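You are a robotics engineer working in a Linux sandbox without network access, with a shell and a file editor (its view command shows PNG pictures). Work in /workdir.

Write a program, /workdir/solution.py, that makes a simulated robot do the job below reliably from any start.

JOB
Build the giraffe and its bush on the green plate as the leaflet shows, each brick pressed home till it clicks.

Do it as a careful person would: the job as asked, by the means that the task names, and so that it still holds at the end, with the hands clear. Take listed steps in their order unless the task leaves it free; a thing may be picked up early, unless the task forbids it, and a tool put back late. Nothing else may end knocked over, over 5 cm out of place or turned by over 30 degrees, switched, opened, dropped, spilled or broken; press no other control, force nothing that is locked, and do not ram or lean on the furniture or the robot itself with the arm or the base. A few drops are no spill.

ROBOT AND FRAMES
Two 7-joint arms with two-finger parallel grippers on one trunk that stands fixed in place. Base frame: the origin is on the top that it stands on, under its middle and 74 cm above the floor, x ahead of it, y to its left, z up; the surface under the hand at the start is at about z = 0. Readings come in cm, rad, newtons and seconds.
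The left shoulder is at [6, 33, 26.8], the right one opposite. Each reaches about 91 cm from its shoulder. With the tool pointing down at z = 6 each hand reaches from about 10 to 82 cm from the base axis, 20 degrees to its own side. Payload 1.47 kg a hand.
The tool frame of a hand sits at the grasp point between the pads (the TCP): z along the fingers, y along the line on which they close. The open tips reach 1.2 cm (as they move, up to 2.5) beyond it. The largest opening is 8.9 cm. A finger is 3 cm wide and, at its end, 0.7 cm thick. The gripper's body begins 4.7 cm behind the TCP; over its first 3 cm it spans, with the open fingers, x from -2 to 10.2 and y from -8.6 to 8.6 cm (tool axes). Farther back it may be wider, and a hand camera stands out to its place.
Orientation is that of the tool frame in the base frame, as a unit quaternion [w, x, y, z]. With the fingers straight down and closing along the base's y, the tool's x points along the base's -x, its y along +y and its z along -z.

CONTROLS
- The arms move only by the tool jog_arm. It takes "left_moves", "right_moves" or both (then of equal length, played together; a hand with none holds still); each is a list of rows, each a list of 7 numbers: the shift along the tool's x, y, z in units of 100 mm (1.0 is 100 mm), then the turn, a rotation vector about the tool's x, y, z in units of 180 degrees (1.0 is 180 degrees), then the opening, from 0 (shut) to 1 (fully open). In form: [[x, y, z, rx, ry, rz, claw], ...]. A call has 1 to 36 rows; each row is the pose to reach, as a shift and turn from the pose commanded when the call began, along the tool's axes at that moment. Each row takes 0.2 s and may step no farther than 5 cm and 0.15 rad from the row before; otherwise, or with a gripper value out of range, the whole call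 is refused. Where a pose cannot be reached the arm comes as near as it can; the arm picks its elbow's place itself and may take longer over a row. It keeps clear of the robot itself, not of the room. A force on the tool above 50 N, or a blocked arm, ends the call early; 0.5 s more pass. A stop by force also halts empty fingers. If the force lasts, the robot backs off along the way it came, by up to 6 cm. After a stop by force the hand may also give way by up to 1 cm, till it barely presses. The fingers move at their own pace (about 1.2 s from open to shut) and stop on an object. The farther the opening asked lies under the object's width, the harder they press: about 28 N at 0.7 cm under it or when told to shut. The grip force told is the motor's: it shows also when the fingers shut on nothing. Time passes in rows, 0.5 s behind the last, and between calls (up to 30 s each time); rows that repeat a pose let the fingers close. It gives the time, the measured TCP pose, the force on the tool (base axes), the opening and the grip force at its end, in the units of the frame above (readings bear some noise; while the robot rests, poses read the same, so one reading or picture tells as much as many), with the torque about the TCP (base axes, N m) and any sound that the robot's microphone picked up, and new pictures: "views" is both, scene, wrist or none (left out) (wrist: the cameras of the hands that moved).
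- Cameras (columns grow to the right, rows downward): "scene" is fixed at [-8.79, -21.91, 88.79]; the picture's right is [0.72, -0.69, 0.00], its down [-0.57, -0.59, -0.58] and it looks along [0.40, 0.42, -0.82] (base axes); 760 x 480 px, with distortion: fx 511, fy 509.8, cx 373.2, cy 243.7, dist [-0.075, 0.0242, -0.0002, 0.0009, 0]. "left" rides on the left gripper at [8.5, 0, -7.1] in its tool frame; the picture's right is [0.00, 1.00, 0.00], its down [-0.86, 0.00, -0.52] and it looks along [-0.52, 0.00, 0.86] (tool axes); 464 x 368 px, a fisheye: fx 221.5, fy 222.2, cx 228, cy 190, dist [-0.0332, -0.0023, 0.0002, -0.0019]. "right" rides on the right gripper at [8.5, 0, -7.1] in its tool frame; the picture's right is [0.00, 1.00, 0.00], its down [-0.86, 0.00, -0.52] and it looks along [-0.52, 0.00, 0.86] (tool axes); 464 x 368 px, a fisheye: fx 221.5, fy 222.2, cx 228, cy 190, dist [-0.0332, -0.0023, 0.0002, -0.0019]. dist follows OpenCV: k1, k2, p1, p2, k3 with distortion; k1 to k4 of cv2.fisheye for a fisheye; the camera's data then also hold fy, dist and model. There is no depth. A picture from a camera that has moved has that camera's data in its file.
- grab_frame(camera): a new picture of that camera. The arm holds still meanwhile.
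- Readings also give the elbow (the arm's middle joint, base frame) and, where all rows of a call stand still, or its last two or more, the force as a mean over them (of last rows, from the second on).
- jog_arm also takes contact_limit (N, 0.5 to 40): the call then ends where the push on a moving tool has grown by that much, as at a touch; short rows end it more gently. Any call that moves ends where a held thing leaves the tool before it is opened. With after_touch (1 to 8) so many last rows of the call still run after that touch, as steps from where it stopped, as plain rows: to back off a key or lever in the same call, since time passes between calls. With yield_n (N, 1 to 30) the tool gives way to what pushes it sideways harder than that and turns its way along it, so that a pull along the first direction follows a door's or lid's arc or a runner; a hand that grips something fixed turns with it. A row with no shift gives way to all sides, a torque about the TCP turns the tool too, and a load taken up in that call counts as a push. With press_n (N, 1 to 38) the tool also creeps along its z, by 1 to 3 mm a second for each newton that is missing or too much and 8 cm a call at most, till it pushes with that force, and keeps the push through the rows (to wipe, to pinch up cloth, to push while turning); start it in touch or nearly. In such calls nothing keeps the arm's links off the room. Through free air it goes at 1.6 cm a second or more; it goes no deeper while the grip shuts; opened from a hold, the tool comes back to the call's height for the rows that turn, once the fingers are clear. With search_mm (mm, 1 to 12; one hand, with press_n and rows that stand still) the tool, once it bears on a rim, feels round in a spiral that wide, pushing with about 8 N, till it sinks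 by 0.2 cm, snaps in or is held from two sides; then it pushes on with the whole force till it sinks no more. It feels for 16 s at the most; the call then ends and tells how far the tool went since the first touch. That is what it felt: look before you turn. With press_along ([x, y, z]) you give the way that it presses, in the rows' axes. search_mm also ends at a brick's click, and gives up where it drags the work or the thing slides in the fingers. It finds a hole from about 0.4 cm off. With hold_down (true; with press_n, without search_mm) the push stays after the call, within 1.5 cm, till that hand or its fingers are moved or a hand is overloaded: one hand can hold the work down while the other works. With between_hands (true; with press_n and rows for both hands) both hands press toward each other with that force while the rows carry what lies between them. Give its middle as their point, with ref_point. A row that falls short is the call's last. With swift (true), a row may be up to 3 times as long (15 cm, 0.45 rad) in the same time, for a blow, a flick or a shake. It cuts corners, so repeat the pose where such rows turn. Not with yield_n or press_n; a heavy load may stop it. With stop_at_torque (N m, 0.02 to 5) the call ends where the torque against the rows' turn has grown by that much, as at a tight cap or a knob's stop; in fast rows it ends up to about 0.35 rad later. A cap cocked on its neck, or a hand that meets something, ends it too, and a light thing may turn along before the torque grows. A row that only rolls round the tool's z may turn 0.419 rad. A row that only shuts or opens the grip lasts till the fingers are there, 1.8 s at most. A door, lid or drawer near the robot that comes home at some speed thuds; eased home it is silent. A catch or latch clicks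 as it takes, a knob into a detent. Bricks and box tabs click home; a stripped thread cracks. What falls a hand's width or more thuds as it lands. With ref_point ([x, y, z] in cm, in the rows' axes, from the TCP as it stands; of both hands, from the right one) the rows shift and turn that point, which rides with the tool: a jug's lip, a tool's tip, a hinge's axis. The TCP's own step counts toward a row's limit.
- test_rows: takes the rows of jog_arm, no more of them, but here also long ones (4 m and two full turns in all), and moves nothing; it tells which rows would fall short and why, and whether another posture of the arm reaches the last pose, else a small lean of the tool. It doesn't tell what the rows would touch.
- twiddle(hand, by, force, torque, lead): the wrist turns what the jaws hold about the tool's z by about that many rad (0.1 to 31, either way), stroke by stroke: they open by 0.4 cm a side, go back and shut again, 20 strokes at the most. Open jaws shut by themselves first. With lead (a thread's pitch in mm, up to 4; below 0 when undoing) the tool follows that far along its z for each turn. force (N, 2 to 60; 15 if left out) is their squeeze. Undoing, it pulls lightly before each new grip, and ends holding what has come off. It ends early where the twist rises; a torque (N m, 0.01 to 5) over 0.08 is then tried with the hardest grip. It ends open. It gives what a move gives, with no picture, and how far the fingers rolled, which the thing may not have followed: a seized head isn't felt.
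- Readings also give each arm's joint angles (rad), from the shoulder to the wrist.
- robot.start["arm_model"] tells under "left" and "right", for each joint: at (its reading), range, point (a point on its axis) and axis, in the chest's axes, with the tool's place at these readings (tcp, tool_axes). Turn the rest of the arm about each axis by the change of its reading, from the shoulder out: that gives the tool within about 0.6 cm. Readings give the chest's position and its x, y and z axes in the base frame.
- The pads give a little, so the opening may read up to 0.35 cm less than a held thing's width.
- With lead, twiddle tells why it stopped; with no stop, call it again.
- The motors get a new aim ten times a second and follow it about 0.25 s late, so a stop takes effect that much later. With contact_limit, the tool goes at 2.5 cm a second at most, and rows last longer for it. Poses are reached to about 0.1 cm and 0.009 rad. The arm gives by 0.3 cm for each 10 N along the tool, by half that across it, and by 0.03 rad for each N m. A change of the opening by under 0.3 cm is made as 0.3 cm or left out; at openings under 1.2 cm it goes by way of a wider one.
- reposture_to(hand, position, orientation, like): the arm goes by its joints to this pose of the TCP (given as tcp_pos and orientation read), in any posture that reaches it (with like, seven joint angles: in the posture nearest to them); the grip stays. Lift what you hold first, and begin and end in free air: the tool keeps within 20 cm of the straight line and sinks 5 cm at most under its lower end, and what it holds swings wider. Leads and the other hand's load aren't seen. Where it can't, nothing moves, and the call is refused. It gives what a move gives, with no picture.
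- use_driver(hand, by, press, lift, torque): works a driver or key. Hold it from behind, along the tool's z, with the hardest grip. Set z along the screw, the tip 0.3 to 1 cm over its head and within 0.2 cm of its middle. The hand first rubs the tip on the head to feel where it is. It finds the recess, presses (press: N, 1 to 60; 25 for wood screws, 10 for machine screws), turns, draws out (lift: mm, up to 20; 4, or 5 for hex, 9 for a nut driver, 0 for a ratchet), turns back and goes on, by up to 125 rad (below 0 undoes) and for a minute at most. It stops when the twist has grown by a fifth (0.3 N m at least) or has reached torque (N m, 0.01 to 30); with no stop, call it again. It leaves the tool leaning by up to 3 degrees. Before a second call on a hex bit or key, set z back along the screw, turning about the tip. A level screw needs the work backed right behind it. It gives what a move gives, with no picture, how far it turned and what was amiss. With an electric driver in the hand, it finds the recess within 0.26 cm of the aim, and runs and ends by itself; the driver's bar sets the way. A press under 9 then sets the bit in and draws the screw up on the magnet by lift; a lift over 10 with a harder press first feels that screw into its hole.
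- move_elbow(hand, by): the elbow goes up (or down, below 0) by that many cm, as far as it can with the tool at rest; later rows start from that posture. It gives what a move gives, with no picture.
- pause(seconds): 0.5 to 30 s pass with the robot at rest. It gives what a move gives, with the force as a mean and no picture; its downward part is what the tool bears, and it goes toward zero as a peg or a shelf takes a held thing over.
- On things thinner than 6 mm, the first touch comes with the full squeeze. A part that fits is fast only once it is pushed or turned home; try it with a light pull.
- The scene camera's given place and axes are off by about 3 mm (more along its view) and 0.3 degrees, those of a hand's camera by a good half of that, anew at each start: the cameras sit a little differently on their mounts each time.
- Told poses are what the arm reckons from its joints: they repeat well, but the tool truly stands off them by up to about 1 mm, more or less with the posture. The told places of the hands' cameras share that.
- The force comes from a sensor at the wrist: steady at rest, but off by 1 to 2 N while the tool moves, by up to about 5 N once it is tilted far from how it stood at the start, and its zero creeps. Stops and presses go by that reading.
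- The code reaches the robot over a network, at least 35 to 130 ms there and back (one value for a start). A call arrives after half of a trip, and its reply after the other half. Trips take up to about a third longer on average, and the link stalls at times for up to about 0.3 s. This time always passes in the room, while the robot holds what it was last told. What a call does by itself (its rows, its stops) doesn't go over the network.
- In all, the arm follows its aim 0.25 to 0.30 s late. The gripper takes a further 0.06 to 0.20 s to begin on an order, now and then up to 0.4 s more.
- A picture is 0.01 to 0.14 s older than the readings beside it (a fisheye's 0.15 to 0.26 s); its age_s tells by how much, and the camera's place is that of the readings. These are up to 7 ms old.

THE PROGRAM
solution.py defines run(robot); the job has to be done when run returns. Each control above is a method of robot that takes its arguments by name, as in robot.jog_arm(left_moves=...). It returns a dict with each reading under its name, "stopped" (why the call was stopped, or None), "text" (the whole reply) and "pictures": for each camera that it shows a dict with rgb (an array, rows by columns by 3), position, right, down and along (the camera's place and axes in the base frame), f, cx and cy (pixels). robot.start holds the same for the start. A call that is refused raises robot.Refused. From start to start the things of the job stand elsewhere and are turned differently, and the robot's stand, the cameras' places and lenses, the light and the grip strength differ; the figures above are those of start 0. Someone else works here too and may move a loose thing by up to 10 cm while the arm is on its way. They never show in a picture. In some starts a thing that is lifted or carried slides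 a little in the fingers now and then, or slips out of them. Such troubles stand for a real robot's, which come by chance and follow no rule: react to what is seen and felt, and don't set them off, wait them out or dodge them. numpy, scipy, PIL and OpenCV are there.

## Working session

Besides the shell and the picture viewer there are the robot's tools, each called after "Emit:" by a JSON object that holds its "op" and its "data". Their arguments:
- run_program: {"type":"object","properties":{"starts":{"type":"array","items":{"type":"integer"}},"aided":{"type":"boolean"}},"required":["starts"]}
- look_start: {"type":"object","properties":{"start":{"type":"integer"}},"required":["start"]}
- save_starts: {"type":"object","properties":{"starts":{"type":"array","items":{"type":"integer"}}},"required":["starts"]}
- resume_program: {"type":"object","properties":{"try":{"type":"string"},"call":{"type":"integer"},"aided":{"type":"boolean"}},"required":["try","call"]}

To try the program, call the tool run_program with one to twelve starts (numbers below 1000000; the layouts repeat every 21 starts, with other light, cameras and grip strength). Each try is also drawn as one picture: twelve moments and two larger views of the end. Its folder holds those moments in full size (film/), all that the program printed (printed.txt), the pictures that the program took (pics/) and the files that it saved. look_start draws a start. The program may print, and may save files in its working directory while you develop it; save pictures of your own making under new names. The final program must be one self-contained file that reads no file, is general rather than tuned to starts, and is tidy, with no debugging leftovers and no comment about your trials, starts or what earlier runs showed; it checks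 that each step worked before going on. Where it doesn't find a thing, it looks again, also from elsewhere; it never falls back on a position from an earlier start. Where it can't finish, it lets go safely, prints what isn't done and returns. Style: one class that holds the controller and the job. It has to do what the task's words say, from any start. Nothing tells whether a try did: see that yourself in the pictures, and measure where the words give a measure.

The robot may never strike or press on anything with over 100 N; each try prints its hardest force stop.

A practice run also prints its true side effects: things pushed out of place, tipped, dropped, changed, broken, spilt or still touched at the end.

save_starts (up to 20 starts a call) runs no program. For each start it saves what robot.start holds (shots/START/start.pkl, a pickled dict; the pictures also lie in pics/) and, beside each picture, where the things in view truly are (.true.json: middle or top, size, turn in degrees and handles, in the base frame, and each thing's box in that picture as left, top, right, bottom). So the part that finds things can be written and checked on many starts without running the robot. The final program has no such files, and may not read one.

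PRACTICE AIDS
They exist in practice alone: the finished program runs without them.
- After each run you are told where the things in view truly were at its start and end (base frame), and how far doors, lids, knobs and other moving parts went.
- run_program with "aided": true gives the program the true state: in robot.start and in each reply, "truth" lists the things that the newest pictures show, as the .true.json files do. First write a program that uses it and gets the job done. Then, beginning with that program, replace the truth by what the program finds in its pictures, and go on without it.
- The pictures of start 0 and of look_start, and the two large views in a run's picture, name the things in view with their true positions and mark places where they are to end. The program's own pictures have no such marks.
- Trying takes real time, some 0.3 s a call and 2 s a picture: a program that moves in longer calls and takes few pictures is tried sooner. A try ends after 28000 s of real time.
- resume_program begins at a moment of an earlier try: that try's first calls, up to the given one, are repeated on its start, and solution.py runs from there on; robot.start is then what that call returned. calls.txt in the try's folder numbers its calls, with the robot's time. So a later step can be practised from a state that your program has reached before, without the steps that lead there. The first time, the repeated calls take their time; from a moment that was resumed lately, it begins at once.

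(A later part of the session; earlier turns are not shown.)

```bash
cd /workdir; cat src/00_head.py src/10_geom.py src/15_view.py
```

```text
"""Builds the brick giraffe and its bush on the green plate.

Lengths are in cm, angles in rad, and a pose is a 4 x 4 matrix. A brick's frame
lies in the middle of its underside, z through the studs, x along its length
(downhill on a sloped brick).
"""
from itertools import chain, islice, product
from types import SimpleNamespace as Record

import cv2
import numpy as np
from scipy.spatial.transform import Rotation

PITCH, LAYER, PLATE = 1.6, 1.92, 0.64
STUD_HEIGHT, STUD_RADIUS, STUD_BORE = 0.44, 0.47, 0.30
PLAY, LIP = 0.015, 0.5

# Studs along, studs across, form.
SHAPES = {
    "plate": (8, 6, "box"), "2x2": (2, 2, "box"), "2x3": (3, 2, "box"), "2x6": (6, 2, "box"),
    "2x2 slope": (2, 2, "slope"), "2x3 slope": (3, 2, "slope"),
    "2x2 round": (2, 2, "round"), "1x1 round": (1, 1, "round"),
}
KINDS = {
    "green": ["plate"], "lime": ["2x2 round"], "orange": ["2x2"], "brown": ["2x2", "1x1 round"],
    "yellow": ["2x2", "2x2 slope", "2x3", "2x3 slope", "2x6"],
}

# The leaflet's steps in their order: colour, kind, middle on the plate (in studs), layer, quarter turns.
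STEPS = [
    ("lime", "2x2 round", 0, -2, 0, 0), ("brown", "2x2", -2, 1, 0, 0), ("brown", "2x2", 2, 1, 0, 0),
    ("yellow", "2x2", -2, 1, 1, 0), ("yellow", "2x2", 2, 1, 1, 0),
    ("yellow", "2x6", 0, 1, 2, 0),
    ("yellow", "2x2 slope", -2, 1, 3, 2), ("orange", "2x2", 0, 1, 3, 0), ("yellow", "2x2", 2, 1, 3, 0),
    ("yellow", "2x2 slope", 0, 1, 4, 2), ("orange", "2x2", 2, 1, 4, 0),
    ("yellow", "2x2", 2, 1, 5, 0), ("orange", "2x2", 2, 1, 6, 0),
    ("yellow", "2x3", 2.5, 1, 7, 0),
    ("yellow", "2x3 slope", 2.5, 1, 8, 0),
    ("brown", "1x1 round", 1.5, 0.5, 9, 0), ("brown", "1x1 round", 1.5, 1.5, 9, 0),
]
LEAFLET_WIDTH, LEAFLET_DEPTH, LEAFLET_RIDGE, LEAFLET_HEIGHT = 42.0, 19.3, 14.4, 26.5

SHOULDERS = {"left": np.array([6.0, 33.0, 0.0]), "right": np.array([6.0, -33.0, 0.0])}
SIDES = {"left": 1, "right": -1}
FULL_GAP, MAX_TWIST = 8.89, 2.85
SURVEY_HEIGHT, PICK_HOVER, PLACE_HOVER, PLACE_NEAR = 32.0, 6.5, 4.2, 0.75
ARM_LEAN = 0.4  # how far the arm gives outward for each cm that it gives upward
ON_STUDS = 0.37  # how high over its seat the tool stays while it presses a brick on top of the studs
DRAG_FORCE, HELD_FORCE, TAMP_FORCE = 6.0, 19.0, 35.0
SEARCH = [(0, 0), (0, 0), (0.07, 0), (-0.07, 0), (0, 0.07), (0, -0.07)]


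class GiraffeBuilder:
    def __init__(self, robot):
        self.robot, self.reply = robot, robot.start
        self.nudges = [self.pose(nudge[:3], nudge[3:]) for nudge in 1e-4 * np.eye(6)]
        self.shapes = {name: self.make_shape(name) for name in SHAPES}
        self.slots = [Record(colour=colour, shape=self.shapes[name],
                             place=self.pose([x * PITCH, y * PITCH, PLATE + layer * LAYER], [0, 0, turns * np.pi / 2]))
                      for colour, name, x, y, layer, turns in STEPS]
        self.mounts = {}  # each hand camera's pose in its tool frame
        self.aims = {hand: self.tool(hand) for hand in SIDES}  # the tool poses last asked for
        self.gaps = {hand: FULL_GAP for hand in SIDES}  # the openings last asked for
        self.clicks = 0  # how many were heard so far
        self.hand = "left"  # the hand at work; the other one is parked
        self.held = None  # the brick in that hand, with its pose in the tool frame
        self.plate = None  # the plate's pose
        self.beyond_reach = []  # hands and tool poses that were found not to go together
        self.built = []  # the slots that are filled
        self.bricks = []  # the loose bricks
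        self.leaflet = None  # the pose of the middle of its front edge, x pointing behind it
        self.table = np.zeros((0, 2))  # places where things were found, so that there is table between them

    # ---------------------------------------------------------------- geometry

    @staticmethod
    def pose(place=(0, 0, 0), turn=(0, 0, 0)):
        """The pose with that origin and that rotation vector."""
        pose = np.eye(4)
        pose[:3, :3] = cv2.Rodrigues(np.array(turn, float))[0]
        pose[:3, 3] = place
        return pose

    @staticmethod
    def carry(pose, points):
        """Points of a pose's frame, in the frame around it."""
        return np.asarray(points) @ pose[:3, :3].T + pose[:3, 3]

    @staticmethod
    def within(pose, points):
        """Points of the frame around a pose, in the pose's frame."""
        return (np.asarray(points) - pose[:3, 3]) @ pose[:3, :3]

    @staticmethod
    def wrap(angle):
        return (angle + np.pi) % (2 * np.pi) - np.pi

    @staticmethod
    def yaw(pose):
        return np.arctan2(pose[1, 0], pose[0, 0])

    def spun(self, pose, angle):
        """A pose turned about its own z."""
        return pose @ self.pose(turn=[0, 0, angle])

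    def raised(self, pose, height):
        return self.pose([0, 0, height]) @ pose

    def flat(self, pose):
        """A pose set level on the table."""
        return self.pose([*pose[:2, 3], 0], [0, 0, self.yaw(pose)])

    @staticmethod
    def between(start, goal):
        """The shift and the rotation vector from one pose to another, in the first one's axes."""
        change = np.linalg.inv(start) @ goal
        return change[:3, 3], Rotation.from_matrix(change[:3, :3]).as_rotvec()

    @staticmethod
    def line(a, b, weight=1.0, step=0.2):
        """Edge samples (point, tangent, weight) along a line, short of its ends."""
        a, b = np.array(a, float), np.array(b, float)
        length = np.linalg.norm(b - a)
        along = np.linspace(0.14, length - 0.14, max(2, int(length / step)))[:, None]
        tangent = (b - a) / length
        return np.hstack([a + along * tangent, np.tile([*tangent, weight], (len(along), 1))])

    @staticmethod
    def ring(middle, radius, count, weight=1.0):
        """Edge samples round a level circle."""
        angle = (np.arange(count) + 0.5) * 2 * np.pi / count
        cos, sin, zero = np.cos(angle), np.sin(angle), np.zeros(count)
        return np.c_[middle + radius * np.c_[cos, sin, zero], -sin, cos, zero, zero + weight]

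    def make_shape(self, name):
        """The solid and the edges of one kind of brick."""
        long, wide, form = SHAPES[name]
        x, y = long * PITCH / 2 - PLAY, wide * PITCH / 2 - PLAY
        top = PLATE if name == "plate" else LAYER
        studs = np.array([[(i - (long - 1) / 2) * PITCH, (j - (wide - 1) / 2) * PITCH, top + STUD_HEIGHT]
                          for i in range(1 if form == "slope" else long) for j in range(wide)])
        edges, planes = [], [[0, 1, 0, y], [0, -1, 0, y]]
        if form == "round":
            edges = [self.ring([0, 0, z], x, 24 * long) for z in (0, top)]
            corners = np.vstack(edges)[:, :3]
            planes = [[*normal, x] for normal in self.ring([0, 0, 0], 1, 32)[:, :3]]
            planes += [[0, 0, 1, top], [0, 0, -1, 0]]
        else:
            profile = [(-x, 0), (x, 0), (x, top), (-x, top)]
            if form == "slope":
                profile[2:3] = [(x, LIP), (PITCH - PLAY - x, top)]
            for (ax, az), (bx, bz) in zip(profile, profile[1:] + profile[:1]):
                edges += [self.line((ax, side, az), (bx, side, bz)) for side in (-y, y)]
                edges.append(self.line((ax, -y, az), (ax, y, az)))
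                normal = np.array([bz - az, 0, ax - bx]) / np.hypot(bz - az, ax - bx)
                planes.append([*normal, normal @ (ax, 0, az)])
            corners = np.array([(px, side, pz) for px, pz in profile for side in (-y, y)])
        edges += [self.ring(stud, STUD_BORE, 10, 0.3) for stud in studs]
        rims = np.vstack([self.ring(stud, STUD_RADIUS, 10)[:, :3] for stud in studs])
        twins = 1 if form == "slope" else 4 if long == wide else 2
        edges = np.vstack(edges)
        return Record(name=name, form=form, half=np.array([x, y]), top=top, twins=twins, studs=studs, edges=edges,
                      corners=corners, outline=np.vstack([corners, rims]), planes=np.array(planes, float),
                      skin=np.vstack([corners, rims[::2], edges[edges[:, 6] == 1][::2, :3]]))

    # -------------------------------------------------- gripper and hand camera

    @staticmethod
    def tip(gap):
        """How far the finger tips reach beyond the TCP at this opening."""
        return np.sqrt(5.5 ** 2 - (gap / 2 - 0.9) ** 2) - 3.0

    def gripper_boxes(self, gap):
        """Low and high corners, in the tool frame, of boxes round the fingers and then the body."""
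        tip, inner = self.tip(gap), gap / 2
        finger = np.array([[[-1.6, inner, tip - 2.0], [1.6, inner + 0.7, tip]],
                           [[-1.6, inner, -4.7], [1.6, inner + 1.3, tip - 2.0]],
                           [[-1.9, inner, -4.7], [1.9, inner + 2.0, tip - 3.9]],
                           [[-1.9, inner, -4.7], [1.9, min(inner + 4.3, 8.6), tip - 5.0]]])
        span = min(max(inner + 4.3, 6.4), 8.6)
        body = [[[-2.2, -span, -8.0], [2.2, span, -4.7]], [[0, -3.5, -11.0], [11.0, 3.5, -4.7]],
                [[-5.0, -6.0, -32.0], [5.0, 6.0, -7.7]]]
        return np.vstack([finger, np.sort(finger * [1, -1, 1], axis=1), body])

    @staticmethod
    def box_corners(boxes):
        return np.array([list(product(*box.T)) for box in boxes])

    def finger_edges(self, gap):
        """The outline of the finger ends as the hand's camera sees it."""
        tip, edges = self.tip(gap) - 0.21, []
        for side in (-1, 1):
            pad, back = side * (gap / 2 + 0.02), side * (gap / 2 + 0.7)
            edges += [self.line((-1.46, pad, tip - 0.3), (-1.46, pad, tip - 2.4)),
                      self.line((-1.1, pad, tip), (1.0, pad, tip)),
                      self.line((1.6, back, tip - 0.2), (1.6, back, tip - 1.6)),
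                      self.line((1.58, pad + side * 0.08, tip - 0.1), (1.58, back - side * 0.1, tip - 0.1), 2, 0.12)]
        return np.vstack(edges)

    @staticmethod
    def told_tool(reply, hand):
        """The tool's pose in a reply."""
        w, x, y, z = reply[hand + "_orientation"]
        tool = np.eye(4)
        tool[:3, :3], tool[:3, 3] = Rotation.from_quat([x, y, z, w]).as_matrix(), reply[hand + "_tcp_pos"]
        return tool

    def make_view(self, reply, hand):
        """A hand camera's picture with its geometry and the part of it that the gripper leaves clear."""
        picture, tool = reply["pictures"][hand], self.told_tool(reply, hand)
        if hand not in self.mounts:
            axes = Rotation.from_matrix(np.c_[picture["right"], picture["down"], picture["along"]])
            self.mounts[hand] = np.linalg.inv(tool) @ self.pose(picture["position"], axes.as_rotvec())
        rgb = np.asarray(picture["rgb"], np.float32)
        view = Record(tool=tool, eye=tool @ self.mounts[hand], gap=reply[hand + "_finger_gap"], clock=reply["clock"],
                      smooth=cv2.GaussianBlur(rgb, (0, 0), 0.6), dist=np.array(picture["dist"]),
                      focal=np.array([picture["f"], picture["fy"]]), centre=np.array([picture["cx"], picture["cy"]]))
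        covered = np.ones(rgb.shape[:2], np.uint8)
        cv2.circle(covered, tuple(np.int32(view.centre)), int(view.focal[0]), 0, -1)
        covered[:2] = covered[int(self.project(view, self.carry(tool, [1.9, 0, -4.4]))[1]):] = 1
        for corners in self.box_corners(self.gripper_boxes(view.gap)[:8]):
            self.paint(covered, self.project(view, self.carry(tool, corners)))
        view.clear = 1 - cv2.dilate(covered, np.ones((3, 3), np.uint8))
        view.colours = self.sort_colours(view)
        soft = np.log(view.smooth + 25)
        view.relief = np.linalg.norm(soft - cv2.medianBlur(soft, 5), axis=2) + 1e-4
        return view

    @staticmethod
    def paint(mask, pixels, value=1):
        """Fills the convex hull of these pixels."""
        cv2.fillConvexPoly(mask, cv2.convexHull(np.int32(np.round(pixels * 16))), value, cv2.LINE_8, 4)
        return mask

    def calibrate(self, hand, replies):
        """Corrects where the camera sits on the hand, from how the fingers lie in its pictures."""
        fits = []
        for reply in replies:
            view = self.make_view(reply, hand)
            edges = self.finger_edges(view.gap)
            for depth in (-0.5, 0, 0.5):
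                fit = self.fit(view, view.tool @ self.pose([0, 0, depth]), lambda pose: edges,
                               [0.5] * 3 + [1e-4] * 3, (8, 6, 4, 2.5, 1.5, 1.5))
                fits.append((fit.score, self.within(view.tool, fit.pose[:3, 3])))
        best = max(score for score, _ in fits)
        self.mounts[hand][:3, 3] -= np.median([shift for score, shift in fits if score > best - 0.1], axis=0)
```

```bash
cd /workdir; cat src/20_fit.py src/30_find.py
```

```text
    # ------------------------------------------------- fitting models to edges

    def project(self, view, points):
        """Where points of the base frame lie in a hand camera's picture."""
        seen = self.within(view.eye, points)
        aside = np.hypot(seen[..., 0], seen[..., 1]) + 1e-9
        angle = np.minimum(np.arctan2(aside, seen[..., 2]), 1.5)
        radius = angle * np.polyval([*view.dist[::-1], 1], angle ** 2)
        return seen[..., :2] * (radius / aside)[..., None] * view.focal + view.centre

    def back_project(self, view, pixels, height):
        """Where the rays of these pixels meet a level plane."""
        flat = (np.asarray(pixels, float) - view.centre) / view.focal
        radius = np.linalg.norm(flat, axis=-1, keepdims=True) + 1e-9
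        angle = radius
        for _ in range(6):
            angle = radius / np.polyval([*view.dist[::-1], 1], np.minimum(angle, 1.4) ** 2)
        ray = np.concatenate([flat / radius * np.sin(angle), np.cos(angle)], -1) @ view.eye[:3, :3].T
        return view.eye[:3, 3] + ray * (height - view.eye[2, 3]) / np.minimum(ray[..., 2:], -1e-3)

    @staticmethod
    def sample(image, pixels, mode=cv2.INTER_NEAREST):
        """An image's values at pixels given in an array of any shape; zero outside."""
        flat = pixels.reshape(-1, 2).astype(np.float32)
        grid = np.vstack([flat, np.zeros((1024 - len(flat) % 1024, 2), np.float32)]).reshape(-1, 1024, 2)
        values = cv2.remap(image, grid, None, mode).reshape(-1, *image.shape[2:])
        return values[:len(flat)].reshape(pixels.shape[:-1] + image.shape[2:])

    def hidden(self, view, points, shape, pose):
        """Which points a brick hides from the camera."""
        start = self.within(pose, points)
        way = self.within(pose, view.eye[:3, 3]) - start
        room = shape.planes[:, 3] - 0.012 - start @ shape.planes[:, :3].T
        rate = way @ shape.planes[:, :3].T + 1e-12
        enter = np.where(rate < 0, room / rate, 0).max(1)
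        leave = np.where(rate > 0, room / rate, 1).min(1)
        hidden = np.maximum(enter, 0) < leave
        for share in (0.02, 0.5, 0.95):
            along = (shape.top + share * STUD_HEIGHT - start[:, 2]) / (way[:, 2] + 1e-12)
            crossing = start[:, :2] + along[:, None] * way[:, :2]
            apart = np.linalg.norm(crossing[:, None] - shape.studs[:, :2], axis=2).min(1)
            hidden |= (along > 0) & (along < 1) & (apart < STUD_RADIUS + 0.05)
        return hidden

    def visible_edges(self, view, pose, parts, others, clear):
        """The edge samples of parts (shape, pose within pose) that the view shows."""
        found = []
        for shape, place in parts:
            edges = shape.edges
            if shape.form == "round":
                eye = self.within(pose @ place, view.eye[:3, 3])
                spread = np.arccos(min(1, shape.half[0] / (np.hypot(*eye[:2]) + 1e-9)))
                for angle in np.arctan2(eye[1], eye[0]) + np.array([-spread, spread]):
                    foot = shape.half[0] * np.array([np.cos(angle), np.sin(angle), 0])
                    edges = np.vstack([edges, self.line(foot, foot + [0, 0, shape.top])])
            found.append(np.c_[self.carry(place, edges[:, :3]), edges[:, 3:6] @ place[:3, :3].T, edges[:, 6]])
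        edges = np.vstack(found)
        edges = edges[self.sample(clear, self.project(view, self.carry(pose, edges[:, :3]))) > 0]
        for shape, place in [(shape, pose @ place) for shape, place in parts] + list(others):
            edges = edges[~self.hidden(view, self.carry(pose, edges[:, :3]), shape, place)]
        return edges

    def match_edges(self, view, pose, edges, reach):
        """For each sample: pixels to the nearest edge, its strength, and how the pose moves the sample."""
        pixels = self.project(view, self.carry(pose, edges[:, :3]))
        along = self.project(view, self.carry(pose, edges[:, :3] + 0.01 * edges[:, 3:6])) - pixels
        scale = np.linalg.norm(along, axis=1, keepdims=True) + 1e-9
        along /= scale
        across = along[:, ::-1] * [1, -1]
        steps = np.arange(-reach - 1, reach + 1.1, 0.5)
        probes = pixels[:, None] + steps[:, None] * across[:, None]
        profile = sum(self.sample(view.smooth, probes + shift * along[:, None], cv2.INTER_CUBIC)
                      for shift in (-0.7, 0, 0.7)) / 3
        slope = np.linalg.norm(profile[:, 2:] - profile[:, :-2], axis=2)
        before, here, after = slope[:, :-2], slope[:, 1:-1], slope[:, 2:]
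        steps = steps[2:-2]
        merit = (here > before) * (here >= after) * here / (here + 25) / (1 + (steps / reach) ** 2)
        best = np.arange(len(edges)), merit.argmax(1)
        bend = np.minimum(before[best] - 2 * here[best] + after[best], -1e-6)
        miss = steps[best[1]] + np.clip(0.25 * (before[best] - after[best]) / bend, -0.25, 0.25)
        strength = (merit[best] > 0) * here[best] ** 2 / (here[best] ** 2 + 36)
        moves = np.stack([((self.project(view, self.carry(pose @ nudge, edges[:, :3])) - pixels) * across).sum(1)
                          for nudge in self.nudges], 1) / 1e-4
        return miss, strength, np.minimum(1, scale[:, 0] / 0.06), moves

    def fit(self, view, guess, edges_at, spread, reaches=(4, 2.5, 1.5, 1.5)):
        """Moves a model from guess onto the picture's edges.

        spread tells how far it may be off along and about its own axes. Gives the pose,
        the share of its edges that were found and the number of samples in sight.
        """
        stiffness = np.diag(1 / np.square(spread))
        change, pose, score, edges = np.zeros(6), guess, 0.0, []
        for reach in reaches:
            edges = edges_at(pose)
            if len(edges) < 12:
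                return Record(pose=guess, score=0.0, count=0)
            miss, strength, size, moves = self.match_edges(view, pose, edges, reach)
            worth = edges[:, 6] * size
            step = np.zeros(6)
            for width in reach * np.array([0.8, 0.5, 0.3, 0.25]):
                weight = worth * strength / (1 + ((miss - moves @ step) / width) ** 2) ** 2
                step = np.linalg.solve(moves.T @ (moves * weight[:, None]) + stiffness,
                                       moves.T @ (weight * miss) - stiffness @ change)
            change += step
            pose = guess @ self.pose(change[:3], change[3:])
            score = np.average(strength * np.exp(-((miss - moves @ step) / 0.7) ** 2), weights=worth)
        return Record(pose=pose, score=score, count=len(edges))


    # ---------------------------------------------------------- finding things

    def sort_colours(self, view):
        """A mask for each colour, judged against the table's own colour in this picture."""
        red, green, blue = np.moveaxis(np.log(view.smooth + 6), 2, 0)
        tint = np.dstack([green - red, blue - green, red])
        pixels = np.argwhere(view.clear[::4, ::4] > 0)[:, ::-1] * 4
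        ground = self.back_project(view, pixels, 0)
        near = (np.linalg.norm(ground - view.eye[:3, 3], axis=1) < 1.4 * view.eye[2, 3] + 5) & (ground[:, 0] > 0)
        samples, table = self.sample(tint, pixels[near]), np.array([-0.19, -0.31, 5.2])
        for width in (0.17, 0.1, 0.1):
            alike = (np.abs(samples - table) < [width, 1.3 * width, 0.8]).all(1)
            table = np.median(samples[alike], axis=0) if alike.any() else table
        greener, bluer, lighter = np.moveaxis(tint - table, 2, 0)
        reddish = greener < np.maximum(0.32 * bluer - 0.14, -0.4)
        masks = {"green": greener > np.maximum(0.28 - 0.4 * bluer, 0.27),
                 "brown": (lighter < -0.42) & (greener < -0.07) & (greener > -0.45) & (bluer > -0.3 + 0.3 * lighter),
                 "pale": (bluer > 0.14) & (greener > 0.06) & (lighter > -0.7),
                 "table": (np.abs(greener) < 0.08) & (np.abs(bluer) < 0.17) & (lighter > -0.9)}
        masks["brown"] &= reddish | (bluer > -0.25)
        masks["lime"] = (greener > 0.11) & (bluer < -0.03) & ~masks["green"]
        masks["orange"] = reddish & ~masks["brown"] & (lighter > -0.9)
        masks["yellow"] = (bluer < -0.27) & (greener < 0.04) & ~reddish
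        return {name: mask.astype(np.uint8) & view.clear for name, mask in masks.items()}

    def silhouette(self, view, shape, pose):
        return self.paint(np.zeros_like(view.clear), self.project(view, self.carry(pose, shape.outline)))

    @staticmethod
    def hull(pixels):
        """The convex hull of pixels, its area and its middle."""
        hull = cv2.convexHull(np.float32(pixels))
        moments = cv2.moments(hull)
        area = moments["m00"] + 1e-6
        return hull, area, np.array([moments["m10"], moments["m01"]]) / area

    @staticmethod
    def disc(radius):
        return cv2.getStructuringElement(cv2.MORPH_ELLIPSE, (2 * radius + 1,) * 2)

    def patches(self, view, colour):
        """The hulls of the patches of one colour that have table around them."""
        own = cv2.morphologyEx(view.colours[colour], cv2.MORPH_CLOSE, self.disc(1))
        own = cv2.morphologyEx(own, cv2.MORPH_OPEN, self.disc(1))
        for contour in cv2.findContours(own, cv2.RETR_EXTERNAL, cv2.CHAIN_APPROX_SIMPLE)[0]:
            patch = self.hull(contour)
            if patch[1] >= 16:
                around = self.fringe(self.paint(np.zeros_like(own), patch[0])) & (view.clear > 0)
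                if view.colours["table"][around].sum() > 0.3 * around.sum():
                    yield patch

    def fringe(self, mask):
        return cv2.dilate(mask, self.disc(5)) > cv2.dilate(mask, self.disc(2))

    def guesses(self, view, patch, shape):
        """Poses of a shape on the table whose silhouette is most like the patch, with the likeness."""
        hull, area, middle = patch
        height, found = shape.top / 2, []
        place = self.back_project(view, middle, height)
        step = np.radians(3 if shape.half[0] > 4 else 7.5)
        for turn in [0] if shape.form == "round" else np.arange(0, 2 * np.pi / shape.twins - 0.01, step):
            pose = self.pose([*place[:2], 0], [0, 0, turn])
            outline, size, centre = self.hull(self.project(view, self.carry(pose, shape.outline)))
            pose[:3, 3] += place - self.back_project(view, centre, height)
            shared = cv2.intersectConvexConvex(hull, np.float32(outline + (middle - centre)))[0]
            found.append((shared / (area + size - shared), pose))
        if shape.name == "2x2 round" and found[0][0] > 0.45:
            return [(found[0][0], self.spun(found[0][1], turn * np.pi / 10)) for turn in range(5)]
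        return [guess for i, guess in enumerate(found)
                if guess[0] >= max(found[i - 1][0], found[(i + 1) % len(found)][0], 0.45)]

    def fit_on_table(self, view, guess, parts, reaches):
        """Fits parts that stand together on the table."""
        spread = [0.7, 0.7, 0.004 * view.eye[2, 3], 2e-3, 2e-3, 0.2 if len(parts[0][0].studs) > 1 else 1e-4]
        return self.fit(view, guess, lambda pose: self.visible_edges(view, pose, parts, [], view.clear), spread, reaches)

    def stud_score(self, view, shape, pose):
        """From 0 to 1: whether studs show where this brick has them and a slope looks plain."""
        if shape.form == "round":
            return 1.0
        spots = shape.studs[:, None] + np.vstack([self.ring([0, 0, 0], r, 8)[:, :3] for r in (0.15, 0.35)])
        studs = np.sort(self.sample(view.relief, self.project(view, self.carry(pose, spots))).mean(1))
        if shape.form == "box":
            return min(1.0, studs[:len(studs) // 2].mean() / studs[len(studs) // 2:].mean() / 0.65)
        x, y = shape.half
        face = np.linspace([PITCH - x, 0, LAYER], [x, 0, LIP], 9)[2:-2, None] + np.linspace(
            [0, 0.5 - y, 0], [0, y - 0.5, 0], 9)
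        face = face.reshape(-1, 3)[~self.hidden(view, self.carry(pose, face.reshape(-1, 3)), shape, pose)]
        if len(face) < 10:
            return 0.8
        plain = self.sample(view.relief, self.project(view, self.carry(pose, face))).mean()
        return np.clip((1 - plain / studs.mean()) / 0.55, 0, 1)

    def sighting(self, view, colour, shape, guess):
        """A brick fitted from a guess, with its merit as an account of the picture."""
        fit = self.fit_on_table(view, guess, [(shape, np.eye(4))], (4, 2.5, 1.5, 1.5))
        inside = self.silhouette(view, shape, fit.pose)
        around, own = self.fringe(inside), view.colours[colour] > 0
        inside, merit = inside > 0, 0.0
        if fit.score > 0.38 and view.clear[inside].mean() > 0.85 and own[inside].mean() > 0.15:
            bleached = ~own & (view.smooth[..., 0] > np.percentile(view.smooth[..., 0][around], 40))
            merit = (fit.score + own[inside].mean() + 0.75 * bleached[inside].mean() + 0.04 * shape.half[0]
                     - (own | (view.clear == 0))[around].mean() + 0.3 * self.stud_score(view, shape, fit.pose))
        return Record(colour=colour, shape=shape, pose=self.flat(fit.pose), merit=merit, seen=1,
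                      range=self.range(view, fit.pose), clock=view.clock)

    @staticmethod
    def range(view, pose):
        return np.linalg.norm(pose[:3, 3] - view.eye[:3, 3])

    def overlap(self, one, other):
        """Whether two bricks on the table would share their room."""
        return any((np.abs(self.within(a.pose, self.carry(b.pose, np.vstack([b.shape.studs, [0, 0, 0]])))[:, :2])
                    < a.shape.half + 0.2).all(1).any() for a, b in ((one, other), (other, one)))

    def in_sight(self, view, shape, pose):
        """The share of a thing's outline that lies in the clear part of a view."""
        return self.sample(view.clear, self.project(view, self.carry(pose, shape.outline))).mean()

    def without(self, view, parts):
        """A view with these parts (shape, pose) blanked out."""
        covered = np.zeros_like(view.clear)
        for shape, pose in parts:
            covered |= self.silhouette(view, shape, pose)
        clear = view.clear & (1 - cv2.dilate(covered, self.disc(3)))
        colours = {name: mask & clear for name, mask in view.colours.items()}
        return Record(**{**vars(view), "clear": clear, "colours": colours})

    def is_on_table(self, pose):
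        """Whether a loose thing can stand there."""
        if self.leaflet is not None:
            behind, aside, _ = self.within(self.leaflet, pose[:3, 3])
            if behind > 0 and abs(aside) < LEAFLET_WIDTH / 2:
                return False
        return pose[0, 3] > -8 and min(np.hypot(*(pose[:3, 3] - foot)[:2]) for foot in SHOULDERS.values()) > 6.5

    def forget(self, bricks):
        self.bricks = [brick for brick in self.bricks if not any(brick is gone for gone in bricks)]

    def second_guesses(self, view, old):
        """New sightings of a known brick: as it was, and as any brick with the same footprint."""
        turns = 4 if old.shape.half[0] == old.shape.half[1] else 2
        for shape in (self.shapes[name] for name in KINDS[old.colour]):
            if (shape.half == old.shape.half).all():
                for turn in range(turns // shape.twins):
                    new = self.sighting(view, old.colour, shape, self.spun(old.pose, turn * 2 * np.pi / turns))
                    new.merit += 0.05 * (shape is old.shape and turn == 0)
                    yield new

    def outdoes(self, view, new, old):
        """Whether a new sighting is to be believed rather than an older one at its place."""
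        close = new.range < 21 and self.in_sight(view, old.shape, old.pose) > 0.85
        return new.range < old.range + 6 and (new.shape is old.shape or close or new.merit > old.merit)

    def note_bricks(self, view):
        """Brings the list of loose bricks up to date with what a view shows well."""
        view, limit, found = self.without(view, self.standing()), 1.42 * view.eye[2, 3] + 2, []
        for old in self.bricks:
            if self.range(view, old.pose) < limit and self.in_sight(view, old.shape, old.pose) > 0.85:
                if view.colours[old.colour][self.silhouette(view, old.shape, old.pose) > 0].mean() < 0.06:
                    self.forget([old])
                elif self.range(view, old.pose) < old.range + 6:
                    found += self.second_guesses(view, old)
        for colour in ("yellow", "orange", "brown", "lime"):
            for patch in self.patches(view, colour):
                if np.linalg.norm(self.back_project(view, patch[2], 1) - view.eye[:3, 3]) < limit:
                    guesses = sorted(((like, name, pose) for name in KINDS[colour]
                                      for like, pose in self.guesses(view, patch, self.shapes[name])),
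                                     key=lambda guess: -guess[0])
                    found += [self.sighting(view, colour, self.shapes[name], pose)
                              for like, name, pose in guesses[:6] if like > guesses[0][0] - 0.17]
        taken = []
        for new in sorted(found, key=lambda brick: -brick.merit):
            if new.merit > 1.3 and self.is_on_table(new.pose) and not any(self.overlap(new, other) for other in taken):
                taken.append(new)
                rivals = [old for old in self.bricks if self.overlap(new, old)]
                for old in rivals:
                    old.seen = new.seen = max(new.seen, old.seen + 1)
                if all(self.outdoes(view, new, old) for old in rivals):
                    self.forget(rivals)
                    self.bricks.append(new)

    def model(self):
        """The plate and what is built on it, as (shape, pose on the plate)."""
        return [(self.shapes["plate"], np.eye(4))] + [(slot.shape, slot.place) for slot in self.built]

    def standing(self):
        return [] if self.plate is None else [(shape, self.plate @ place) for shape, place in self.model()]

    def model_fit(self, view, guess, reaches):
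        """The model fitted from a guess; green outside its plate counts against it."""
        fit = self.fit_on_table(view, guess, self.model(), reaches)
        plate = self.silhouette(view, self.shapes["plate"], fit.pose)
        green = view.colours["green"] > 0
        inside = (green & (plate > 0)).sum()
        if fit.count < 60 or inside < 0.12 * (plate & view.clear).sum():
            fit.score = 0.0
        fit.score -= (green & (cv2.dilate(plate, self.disc(12)) > cv2.dilate(plate, self.disc(2)))).sum() / (inside + 1)
        return fit

    def find_model(self, view):
        """The best fit of the model in a view, where it was or wherever green shows; None if there is none."""
        wide = (10, 7, 4, 2.5, 1.5, 1.5)
        fits = [] if self.plate is None else [self.model_fit(view, self.plate, wide[2:])]
        if not fits or fits[0].score < 0.58:
            guesses = [] if self.plate is None else [self.plate]
            for patch in self.patches(view, "green"):
                for _, pose in sorted(self.guesses(view, patch, self.shapes["plate"]), key=lambda g: -g[0])[:2]:
                    guesses += [pose, self.spun(pose, np.pi)] if self.built else [pose]
            fits += [self.model_fit(view, guess, wide) for guess in guesses if self.is_on_table(guess)]
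        best = max(fits, key=lambda fit: fit.score, default=None)
        if best is None or best.score < 0.45:
            return None
        if not self.built and self.plate is not None and best.pose[:2, 0] @ self.plate[:2, 0] < 0:
            best.pose = self.spun(best.pose, np.pi)
        return best

    def find_leaflet(self, views):
        """The pose of the leaflet's front edge: paper behind it, table before it and at its ends."""
        cell = 0.5
        x, y = np.meshgrid(np.arange(15, 85, cell), np.arange(-80, 80, cell), indexing="ij")
        ground = np.dstack([x, y, 0 * x])
        paper, table, seen = (np.zeros(x.shape, np.float32) for _ in range(3))
        for view in views:
            pixels = self.project(view, ground)
            near = np.linalg.norm(ground - view.eye[:3, 3], axis=2) < 70
            paper += near * self.sample(view.colours["pale"], pixels)
            table += near * self.sample(view.colours["table"], pixels)
            seen += near * self.sample(view.clear, pixels)
        evidence = np.where(table > 0.3 * seen, -1, paper / np.maximum(seen, 1)).astype(np.float32)
        span = np.arange(-27, 27.1, cell)
        around = np.dstack([*np.meshgrid(span, span, indexing="ij"), np.zeros((len(span),) * 2)])
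        best = (250, None)
        for turn in np.radians(np.arange(-40, 41, 2)):
            behind, aside, _ = np.moveaxis(self.within(self.pose(turn=[0, 0, turn]), around), 2, 0)
            inner = (behind > 0) & (np.abs(aside) < LEAFLET_WIDTH / 2)
            band = (np.abs(behind) < 3) & (np.abs(aside) < LEAFLET_WIDTH / 2 + 4)
            match = cv2.filter2D(evidence, -1, np.float32(band * (2 * inner - 1)), borderType=cv2.BORDER_CONSTANT)
            match -= 0.5 * cv2.filter2D(np.maximum(-evidence, 0), -1, np.float32(band), borderType=cv2.BORDER_CONSTANT)
            if match.max() > best[0]:
                best = (match.max(), self.pose(ground.reshape(-1, 3)[match.argmax()], [0, 0, turn]))
        return best[1]
```

```bash
cd /workdir; cat src/40_motion.py src/50_plan.py
```

```text
    # ------------------------------------------------------------------ moving

    def tool(self, hand=None):
        return self.told_tool(self.reply, hand or self.hand)

    def attitude(self, heading, pitch=0.0):
        """Fingers down and the camera's side toward heading; pitch swings the fingers that way."""
        return self.pose(turn=[0, 0, heading]) @ self.pose(turn=[np.pi, 0, 0]) @ self.pose(turn=[0, pitch, 0])

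    def stance(self, hand, pose):
        """A tool pose as seen from its shoulder: radius, bearing, height, twist of the wrist, pitch."""
        x, y, z = pose[:3, 3] - SHOULDERS[hand]
        bearing, heading = np.arctan2(y, x), np.arctan2(pose[0, 1], -pose[1, 1])
        return np.array([np.hypot(x, y), bearing, z, self.wrap(heading - bearing), np.arctan2(pose[2, 0], -pose[2, 2])])

    def stance_pose(self, hand, stance):
        radius, bearing, height, twist, pitch = stance
        place = SHOULDERS[hand] + [radius * np.cos(bearing), radius * np.sin(bearing), height]
        return self.pose(place) @ self.attitude(bearing + twist, pitch)

    def present_stance(self, hand):
        """The hand's stance, with the twist counted the way round that the wrist has turned."""
        stance, wrist = self.stance(hand, self.tool(hand)), SIDES[hand] * self.reply[hand + "_joint angles"][6]
        stance[3] = wrist + self.wrap(stance[3] - wrist)
        return stance

    def sweep(self, hand, stances):
        """Poses, a row apart, that lead through these stances."""
        poses = []
        for a, b in zip(stances, stances[1:]):
            radius, bearing, height, twist, pitch = b - a
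            count = int(np.ceil(max(np.linalg.norm([radius, height, bearing * max(a[0], b[0])]) / 3.5,
                                    np.hypot(bearing + twist, pitch) / 0.13) - 0.02))
            poses += [self.stance_pose(hand, a + (b - a) * step / count) for step in range(1, count + 1)]
        return poses or [self.stance_pose(hand, stances[-1])]

    def straight(self, start, goal, step=2.0):
        """Poses, a row apart, along a straight way."""
        shift, turn = self.between(start, goal)
        count = int(max(np.linalg.norm(shift) / step, np.linalg.norm(turn) / 0.1)) + 1
        return [start @ self.pose(shift * row / count, turn * row / count) for row in range(1, count + 1)]

    def rows(self, hand, poses):
        claw = min(1.0, self.gaps[hand] / FULL_GAP)
        return {hand + "_moves": [[*map(float, np.r_[shift / 10, turn / np.pi]), float(claw)]
                                  for shift, turn in (self.between(self.aims[hand], pose) for pose in poses)]}

    def jog(self, hand, poses, **options):
        """One call that moves through poses, in touch with something or not."""
        self.reply = self.robot.jog_arm(**self.rows(hand, poses), **options)
        self.aims[hand] = self.tool(hand) if self.reply["stopped"] else poses[-1]
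        self.clicks += self.reply["text"].count("click")
        self.check_hold()

    def move(self, hand, poses, picture=False, **options):
        """Moves through free air and checks that the hand got there."""
        poses = list(poses) + [poses[-1]] * 2 * picture
        for first in range(0, len(poses), 36):
            part = poses[first:first + 36]
            if picture and first + 36 >= len(poses):
                options["views"] = "wrist"
            self.jog(hand, part, **options)
            shift, turn = self.between(part[-1], self.tool(hand))
            share = 0.25 if np.linalg.norm(shift) < 0.3 and np.linalg.norm(turn) < 0.02 else 1.0
            self.aims[hand] = part[-1] @ self.pose(share * shift, share * turn)
            if self.reply["stopped"] or np.linalg.norm(shift) > 0.7 or np.linalg.norm(turn) > 0.06:
                raise RuntimeError(f"the {hand} hand did not get through: {self.reply['stopped'] or 'out of reach'}")

    def go(self, goal, step=2.0, **options):
        """Moves the working hand straight to goal."""
        self.move(self.hand, self.straight(self.aims[self.hand], goal, step), **options)

    def check_hold(self):
        if self.held and self.reply[self.hand + "_finger_gap"] < 2 * self.held.shape.half[1] - 0.6:
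            self.held = None
            raise RuntimeError("the brick has slipped out of the fingers")

    def set_gap(self, gap):
        self.gaps[self.hand] = gap
        self.jog(self.hand, [self.aims[self.hand]] * 2)
        return self.reply[self.hand + "_finger_gap"]

    def view(self, hand):
        """What the hand's camera shows now."""
        if hand not in self.reply.get("pictures", {}):
            self.reply = {**self.reply, **self.robot.grab_frame(camera=hand)}
        return self.make_view(self.reply, hand)

    def obstacles(self, but=None, model=True):
        """Points on all that a hand has to keep clear of."""
        things = self.standing() * model + [(brick.shape, brick.pose) for brick in self.bricks if brick is not but]
        points = [self.carry(pose, shape.skin) for shape, pose in things]
        for foot, radius in ((SHOULDERS["left"], 4.8), (SHOULDERS["right"], 4.8), (np.zeros(3), 5.5)):
            points += [self.ring(foot + [0, 0, z], radius if z > 1 else 6.3, 24)[:, :3] for z in range(1, 30, 2)]
        if self.leaflet is not None:
            ridge = [LEAFLET_RIDGE, 0, LEAFLET_HEIGHT]
            profile = np.vstack([np.linspace([-0.5, 0, 0], ridge, 20), np.linspace(ridge, [LEAFLET_DEPTH, 0, 0], 12)])
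            across = np.linspace([0, -LEAFLET_WIDTH / 2 - 0.5, 0], [0, LEAFLET_WIDTH / 2 + 0.5, 0], 22)
            points.append(self.carry(self.leaflet, (profile[:, None] + across).reshape(-1, 3)))
        return np.vstack(points)

    def hand_boxes(self, gap, load=None):
        """The gripper's boxes, its body with a margin, and a box round the brick that it carries."""
        boxes = self.gripper_boxes(gap)
        boxes[8:] += [[-0.4] * 3, [0.4] * 3]
        if load is not None:
            corners = self.carry(load.pose, load.shape.corners)
            boxes = np.vstack([boxes, [[corners.min(0), corners.max(0)]]])
        return boxes

    def clearance(self, poses, boxes, points):
        """How near the hand comes, at any of these poses, to the points or the table."""
        least, corners = 3.0, self.box_corners(boxes).reshape(-1, 3)
        low, high = corners.min(0) - least, corners.max(0) + least
        for pose in poses:
            local = self.within(pose, points)
            local = local[((local > low) & (local < high)).all(1)][:, None]
            apart = np.linalg.norm(np.maximum(np.maximum(boxes[:, 0] - local, local - boxes[:, 1]), 0), axis=2)
            least = min(apart.min(initial=least), self.carry(pose, corners)[:, 2].min())
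            if least <= 0:
                break
        return least

    def reaches(self, hand, poses):
        """Whether the arm can follow these poses from where it is."""
        return "fall short" not in self.robot.test_rows(**self.rows(hand, poses))["text"]

    def route(self, hand, goal, inner, outer):
        """The lowest free way to goal that swings round the shoulder between two radii; None if there is none."""
        start, end = self.present_stance(hand), self.stance(hand, goal)
        points = self.obstacles()
        boxes = self.hand_boxes(max(self.gaps[hand], self.reply[hand + "_finger_gap"]), self.held)
        at_start, at_goal = (self.clearance([pose], boxes, points) for pose in (self.tool(hand), goal))
        ways = [[start, end]] if np.linalg.norm(self.between(self.tool(hand), goal)[0]) < 3 else []
        lowest = max(start[2], end[2])
        if np.linalg.norm(self.tool(hand)[:2, 3] - goal[:2, 3]) > 8:
            lowest = max(lowest, max(place[2, 3] + shape.top for shape, place in self.model()) + 4.5)
        for height in np.r_[np.arange(lowest, 33, 3.5), 37.0]:
            ways.append([start, *([np.clip(radius, inner, outer), bearing, height, twist, pitch]
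                                  for radius, bearing, _, twist, pitch in (start, end)), end])
        for way in ways if at_goal > 0 else []:
            poses = self.sweep(hand, np.array(way))
            if self.clearance(poses, boxes, points) >= max(0.05, min(1.5, at_start - 0.2, at_goal - 0.2)):
                return poses[:-1] + [goal]
        return None

    def follow(self, hand, poses, then=(), picture=True):
        """Follows a way stretch by stretch, with the elbow kept up; False where the arm would fall short."""
        stops = [*range(len(poses) - 6, 0, -14)][::-1] + [len(poses)]
        for first, last in zip([0] + stops, stops):
            if abs(self.reply[hand + "_joint angles"][2]) > 0.3:
                self.reply = self.robot.move_elbow(hand=hand, by=30)
                self.check_hold()
            final = last == len(poses)
            if not self.reaches(hand, poses[first:last] + list(then) * final):
                return False
            self.move(hand, poses[first:last], picture and final)
        return True

    def travel(self, hand, goal, then=(), picture=True):
        """Takes a hand to goal; False if it finds no way there, or could not go on from there to then."""
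        self.use(hand)
        for inner, outer in ((24, 58), (18, 66), (34, 34)):
            way = self.route(hand, goal, inner, outer)
            if way and self.follow(hand, way, then, picture):
                return True
            if way and np.linalg.norm(self.between(self.tool(hand), goal)[0]) < 22 and inner == 24:
                break
        return False

    def hover(self, hand, pose, height, picture=True):
        """Takes a hand over a pose that it is to go down to; notes the pose if it is beyond reach."""
        arrived = self.travel(hand, self.raised(pose, height), [pose], picture)
        if not arrived:
            self.beyond_reach.append((hand, pose))
        return arrived

    def parking(self, hand):
        return self.stance_pose(hand, [42, 1.45 * SIDES[hand], 37, 0, 0])

    def park(self):
        if not self.travel(self.hand, self.parking(self.hand), picture=False):
            raise RuntimeError(f"the {self.hand} hand finds no way aside")

    def use(self, hand):
        """Makes this the hand at work, with the other one out of its way."""
        if hand != self.hand:
            self.park()
        self.hand = hand

    # ---------------------------------------------------------------- planning

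    def grasp_pose(self, brick, heading, pitch, shift, width):
        """The tool pose with the pads on a brick that stands on the table, shifted along heading."""
        height = 0.7 * np.cos(pitch) + max(0.62, 0.3 + 1.6 * abs(np.sin(pitch)))
        middle = brick.pose[:3, 3] + [shift * np.cos(heading), shift * np.sin(heading), height]
        return self.pose(middle) @ self.attitude(heading, pitch) @ self.pose([0, 0, 0.7 - self.tip(width)])

    def square_headings(self, brick):
        """The headings at which the pads lie flat on a brick's sides."""
        count = 24 if brick.shape.name == "1x1 round" else max(2, brick.shape.twins)
        return self.yaw(brick.pose) + np.arange(count) * 2 * np.pi / count

    def strain(self, hand, pose):
        """What a pose costs the arm; infinite where it is plainly out of reach."""
        radius, bearing, _, twist, pitch = self.stance(hand, pose)
        wrist = radius - 27 * np.sin(pitch) * np.cos(twist)
        across = np.hypot(pose[0, 3] - SHOULDERS[hand][0], pose[1, 3] + SHOULDERS[hand][1])
        if abs(twist) > MAX_TWIST or abs(bearing) > 1.75 or not 19 < wrist < 67 or across < 19:
            return np.inf
        for other, failed in self.beyond_reach:
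            if other == hand and np.abs(pose - failed)[:3, 3].max() < 0.8 and np.abs(pose - failed)[:3, :3].max() < 0.14:
                return np.inf
        return 0.6 * abs(twist) + 1.5 * max(0, 22.5 - wrist) + 0.4 * max(0, wrist - 52) + 8 * max(0, abs(twist) - 2.5)

    def effort(self, hand, pose):
        """What it costs to bring a hand to a pose."""
        if hand != self.hand:
            return 22.0
        start, end = self.present_stance(hand), self.stance(hand, pose)
        apart = np.hypot(*(self.tool()[:2, 3] - pose[:2, 3]))
        return 0.05 * apart + 0.6 * abs(end[3] - start[3]) + 3 * (apart > 3 or abs(end[3] - start[3]) > 0.3)

    def grasp(self, hand, brick, heading, pitch=0.0, shift=0.0):
        """A way to take a brick, with its cost; None if the hand has no room for it."""
        width = 2 * brick.shape.half[1]
        pose = self.grasp_pose(brick, heading, pitch, shift, width)
        strain = self.strain(hand, pose)
        if strain == np.inf:
            return None
        own = self.within(pose, self.carry(brick.pose, brick.shape.skin))
        span, points = 2 * np.abs(own[np.abs(own[:, 0]) < 2.2, 1]).max(), self.obstacles(but=brick)
        for slack, cost in ((1.5, 0), (1.0, 1), (0.6, 3)):
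            gap = min(span + slack, FULL_GAP)
            room = self.clearance([pose, self.raised(pose, 1.5), self.raised(pose, 4)], self.hand_boxes(gap), points)
            if room > 0.17:
                cost += strain + self.effort(hand, pose) + 6 * max(0, 0.6 - room)
                return Record(hand=hand, brick=brick, pose=pose, gap=gap, cost=cost)
        return None

    def support(self, slot):
        """The middle of the studs that bear a slot's brick, on the plate."""
        studs = np.vstack([self.carry(place, shape.studs) for shape, place in self.model()])
        local = self.within(slot.place, studs)
        return studs[(np.abs(local[:, :2]) < slot.shape.half).all(1) & (np.abs(local[:, 2]) < 1)].mean(0)

    def seats(self, hand, slot, hold):
        """The costs and tool poses that bring a brick held like that into a slot, the best first."""
        points, boxes = self.obstacles(), self.hand_boxes(2 * slot.shape.half[1] + 0.7)
        seats, support = [], self.carry(self.plate, self.support(slot))
        for twin in range(slot.shape.twins):
            place = self.spun(slot.place, twin * 2 * np.pi / slot.shape.twins)
            seat = self.plate @ place @ np.linalg.inv(hold)
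            cost = self.strain(hand, seat) + 3 * np.hypot(*(seat[:3, 3] - support)[:2])
            if cost < np.inf and self.clearance([self.raised(seat, z) for z in (0.3, 2, PLACE_HOVER)], boxes, points) > 0.2:
                turn = abs(self.stance(hand, seat)[3] - self.present_stance(hand)[3])
                seats.append(Record(cost=cost + 0.3 * turn, tool=seat, place=place))
        return sorted(seats, key=lambda seat: seat.cost)

    def direct_grasps(self, slot, bricks):
        """The grasps from which a brick can go straight into the slot."""
        for hand, brick in product(SIDES, bricks):
            for heading, shift in product(self.square_headings(brick), (0, -0.7, 0.7)):
                if shift and brick.shape.half[0] > 1 and brick.shape.name != "2x3":
                    continue
                grasp = self.grasp(hand, brick, heading, shift=shift)
                if grasp:
                    upright = brick.pose
                    if len(brick.shape.studs) == 1:
                        upright = self.spun(upright, heading - self.yaw(upright))
                    grasp.hold = np.linalg.inv(grasp.pose) @ upright
                    for seat in self.seats(hand, slot, grasp.hold):
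                        yield Record(**{**vars(grasp), "cost": grasp.cost + seat.cost, "seat": seat.tool})

    def rough_grasps(self, bricks):
        """The grasps, also leaning or askew, that serve to set a brick down somewhere handier."""
        for hand, brick in product(SIDES, bricks):
            square, bearing = self.square_headings(brick)[::6 if len(brick.shape.studs) == 1 else 1], \
                self.stance(hand, brick.pose)[1]
            for heading in [*square, *(bearing + np.radians([0, -20, 20, -40, 40]))]:
                askew = 0 if brick.shape.form == "round" else np.abs(self.wrap(square - heading)).min()
                for pitch in np.radians([0, -15, -25, -35, 20]):
                    grasp = self.grasp(hand, brick, heading, pitch)
                    if grasp:
                        grasp.cost += 16 + 6 * abs(pitch) + 7 * askew + 10 * (askew > 0.9)
                        grasp.hold, grasp.seat = np.linalg.inv(grasp.pose) @ brick.pose, None
                        yield grasp

    def plan_grasp(self, slot, bricks, detours):
        """How to get one of these bricks: directly, by way of a better place, or after moving a neighbour."""
        neighbours = [other for other in self.bricks if all(other is not brick for brick in bricks)
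                      and any(np.linalg.norm(other.pose[:3, 3] - brick.pose[:3, 3]) < 8 for brick in bricks)]
        grasps = list(self.direct_grasps(slot, bricks))
        if all(grasp.cost > 16 + 10 * detours for grasp in grasps):
            grasps += self.rough_grasps(bricks)
        return min(grasps or self.rough_grasps(neighbours), default=None,
                   key=lambda grasp: grasp.cost + 10 * detours * (grasp.seat is None))

    def free_spots(self):
        """Tool poses that set the held brick down with room round it, the handiest first."""
        points, outline = self.obstacles(), cv2.convexHull(np.float32(self.table))
        size, spots = np.linalg.norm(self.held.shape.half), []
        for place in product(np.arange(8, 50, 1.5), np.arange(-60, 60, 1.5)):
            if cv2.pointPolygonTest(outline, place, True) > -1:
                apart = np.linalg.norm(points[:, :2] - place, axis=1) - size
                room = (apart - 5 * (points[:, 2] > 3)).min()
                radius = min(np.linalg.norm(place - shoulder[:2]) for shoulder in SHOULDERS.values())
                if room > 0.8 and radius > 21:
                    spots.append((0.06 * np.linalg.norm(place - self.tool()[:2, 3]) + 2 * max(0, 3 - room)
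                                  + 0.5 * max(0, 25 - radius), place))
        pitch = np.arctan2(*(self.held.pose[[0, 2], 2] * [1, -1]))
        boxes = self.hand_boxes(self.reply[self.hand + "_finger_gap"] + 1.5)
        for (_, place), twist in product(sorted(spots)[:40], (0, 0.8, -0.8, 1.6, -1.6)):
            tool = self.attitude(self.stance(self.hand, self.pose([*place, 0]))[1] + twist, pitch)
            tool[:3, 3] = [*place, 0.05] - self.carry(tool, self.held.pose[:3, 3])
            if self.strain(self.hand, tool) < 6 and self.clearance([tool], boxes, points) > 0.25:
                yield tool

    def is_handy(self, spot):
        """Whether the held brick, set down from there, could go straight into the next slot of its kind."""
        brick = Record(shape=self.held.shape, pose=self.flat(spot @ self.held.pose))
        slot = next((slot for slot in self.slots[len(self.built):] if slot.shape is brick.shape), None)
        if slot is not self.slots[len(self.built)]:
            return True
        return any(grasp.cost - self.effort(grasp.hand, grasp.pose) < 10 for grasp in self.direct_grasps(slot, [brick]))
```

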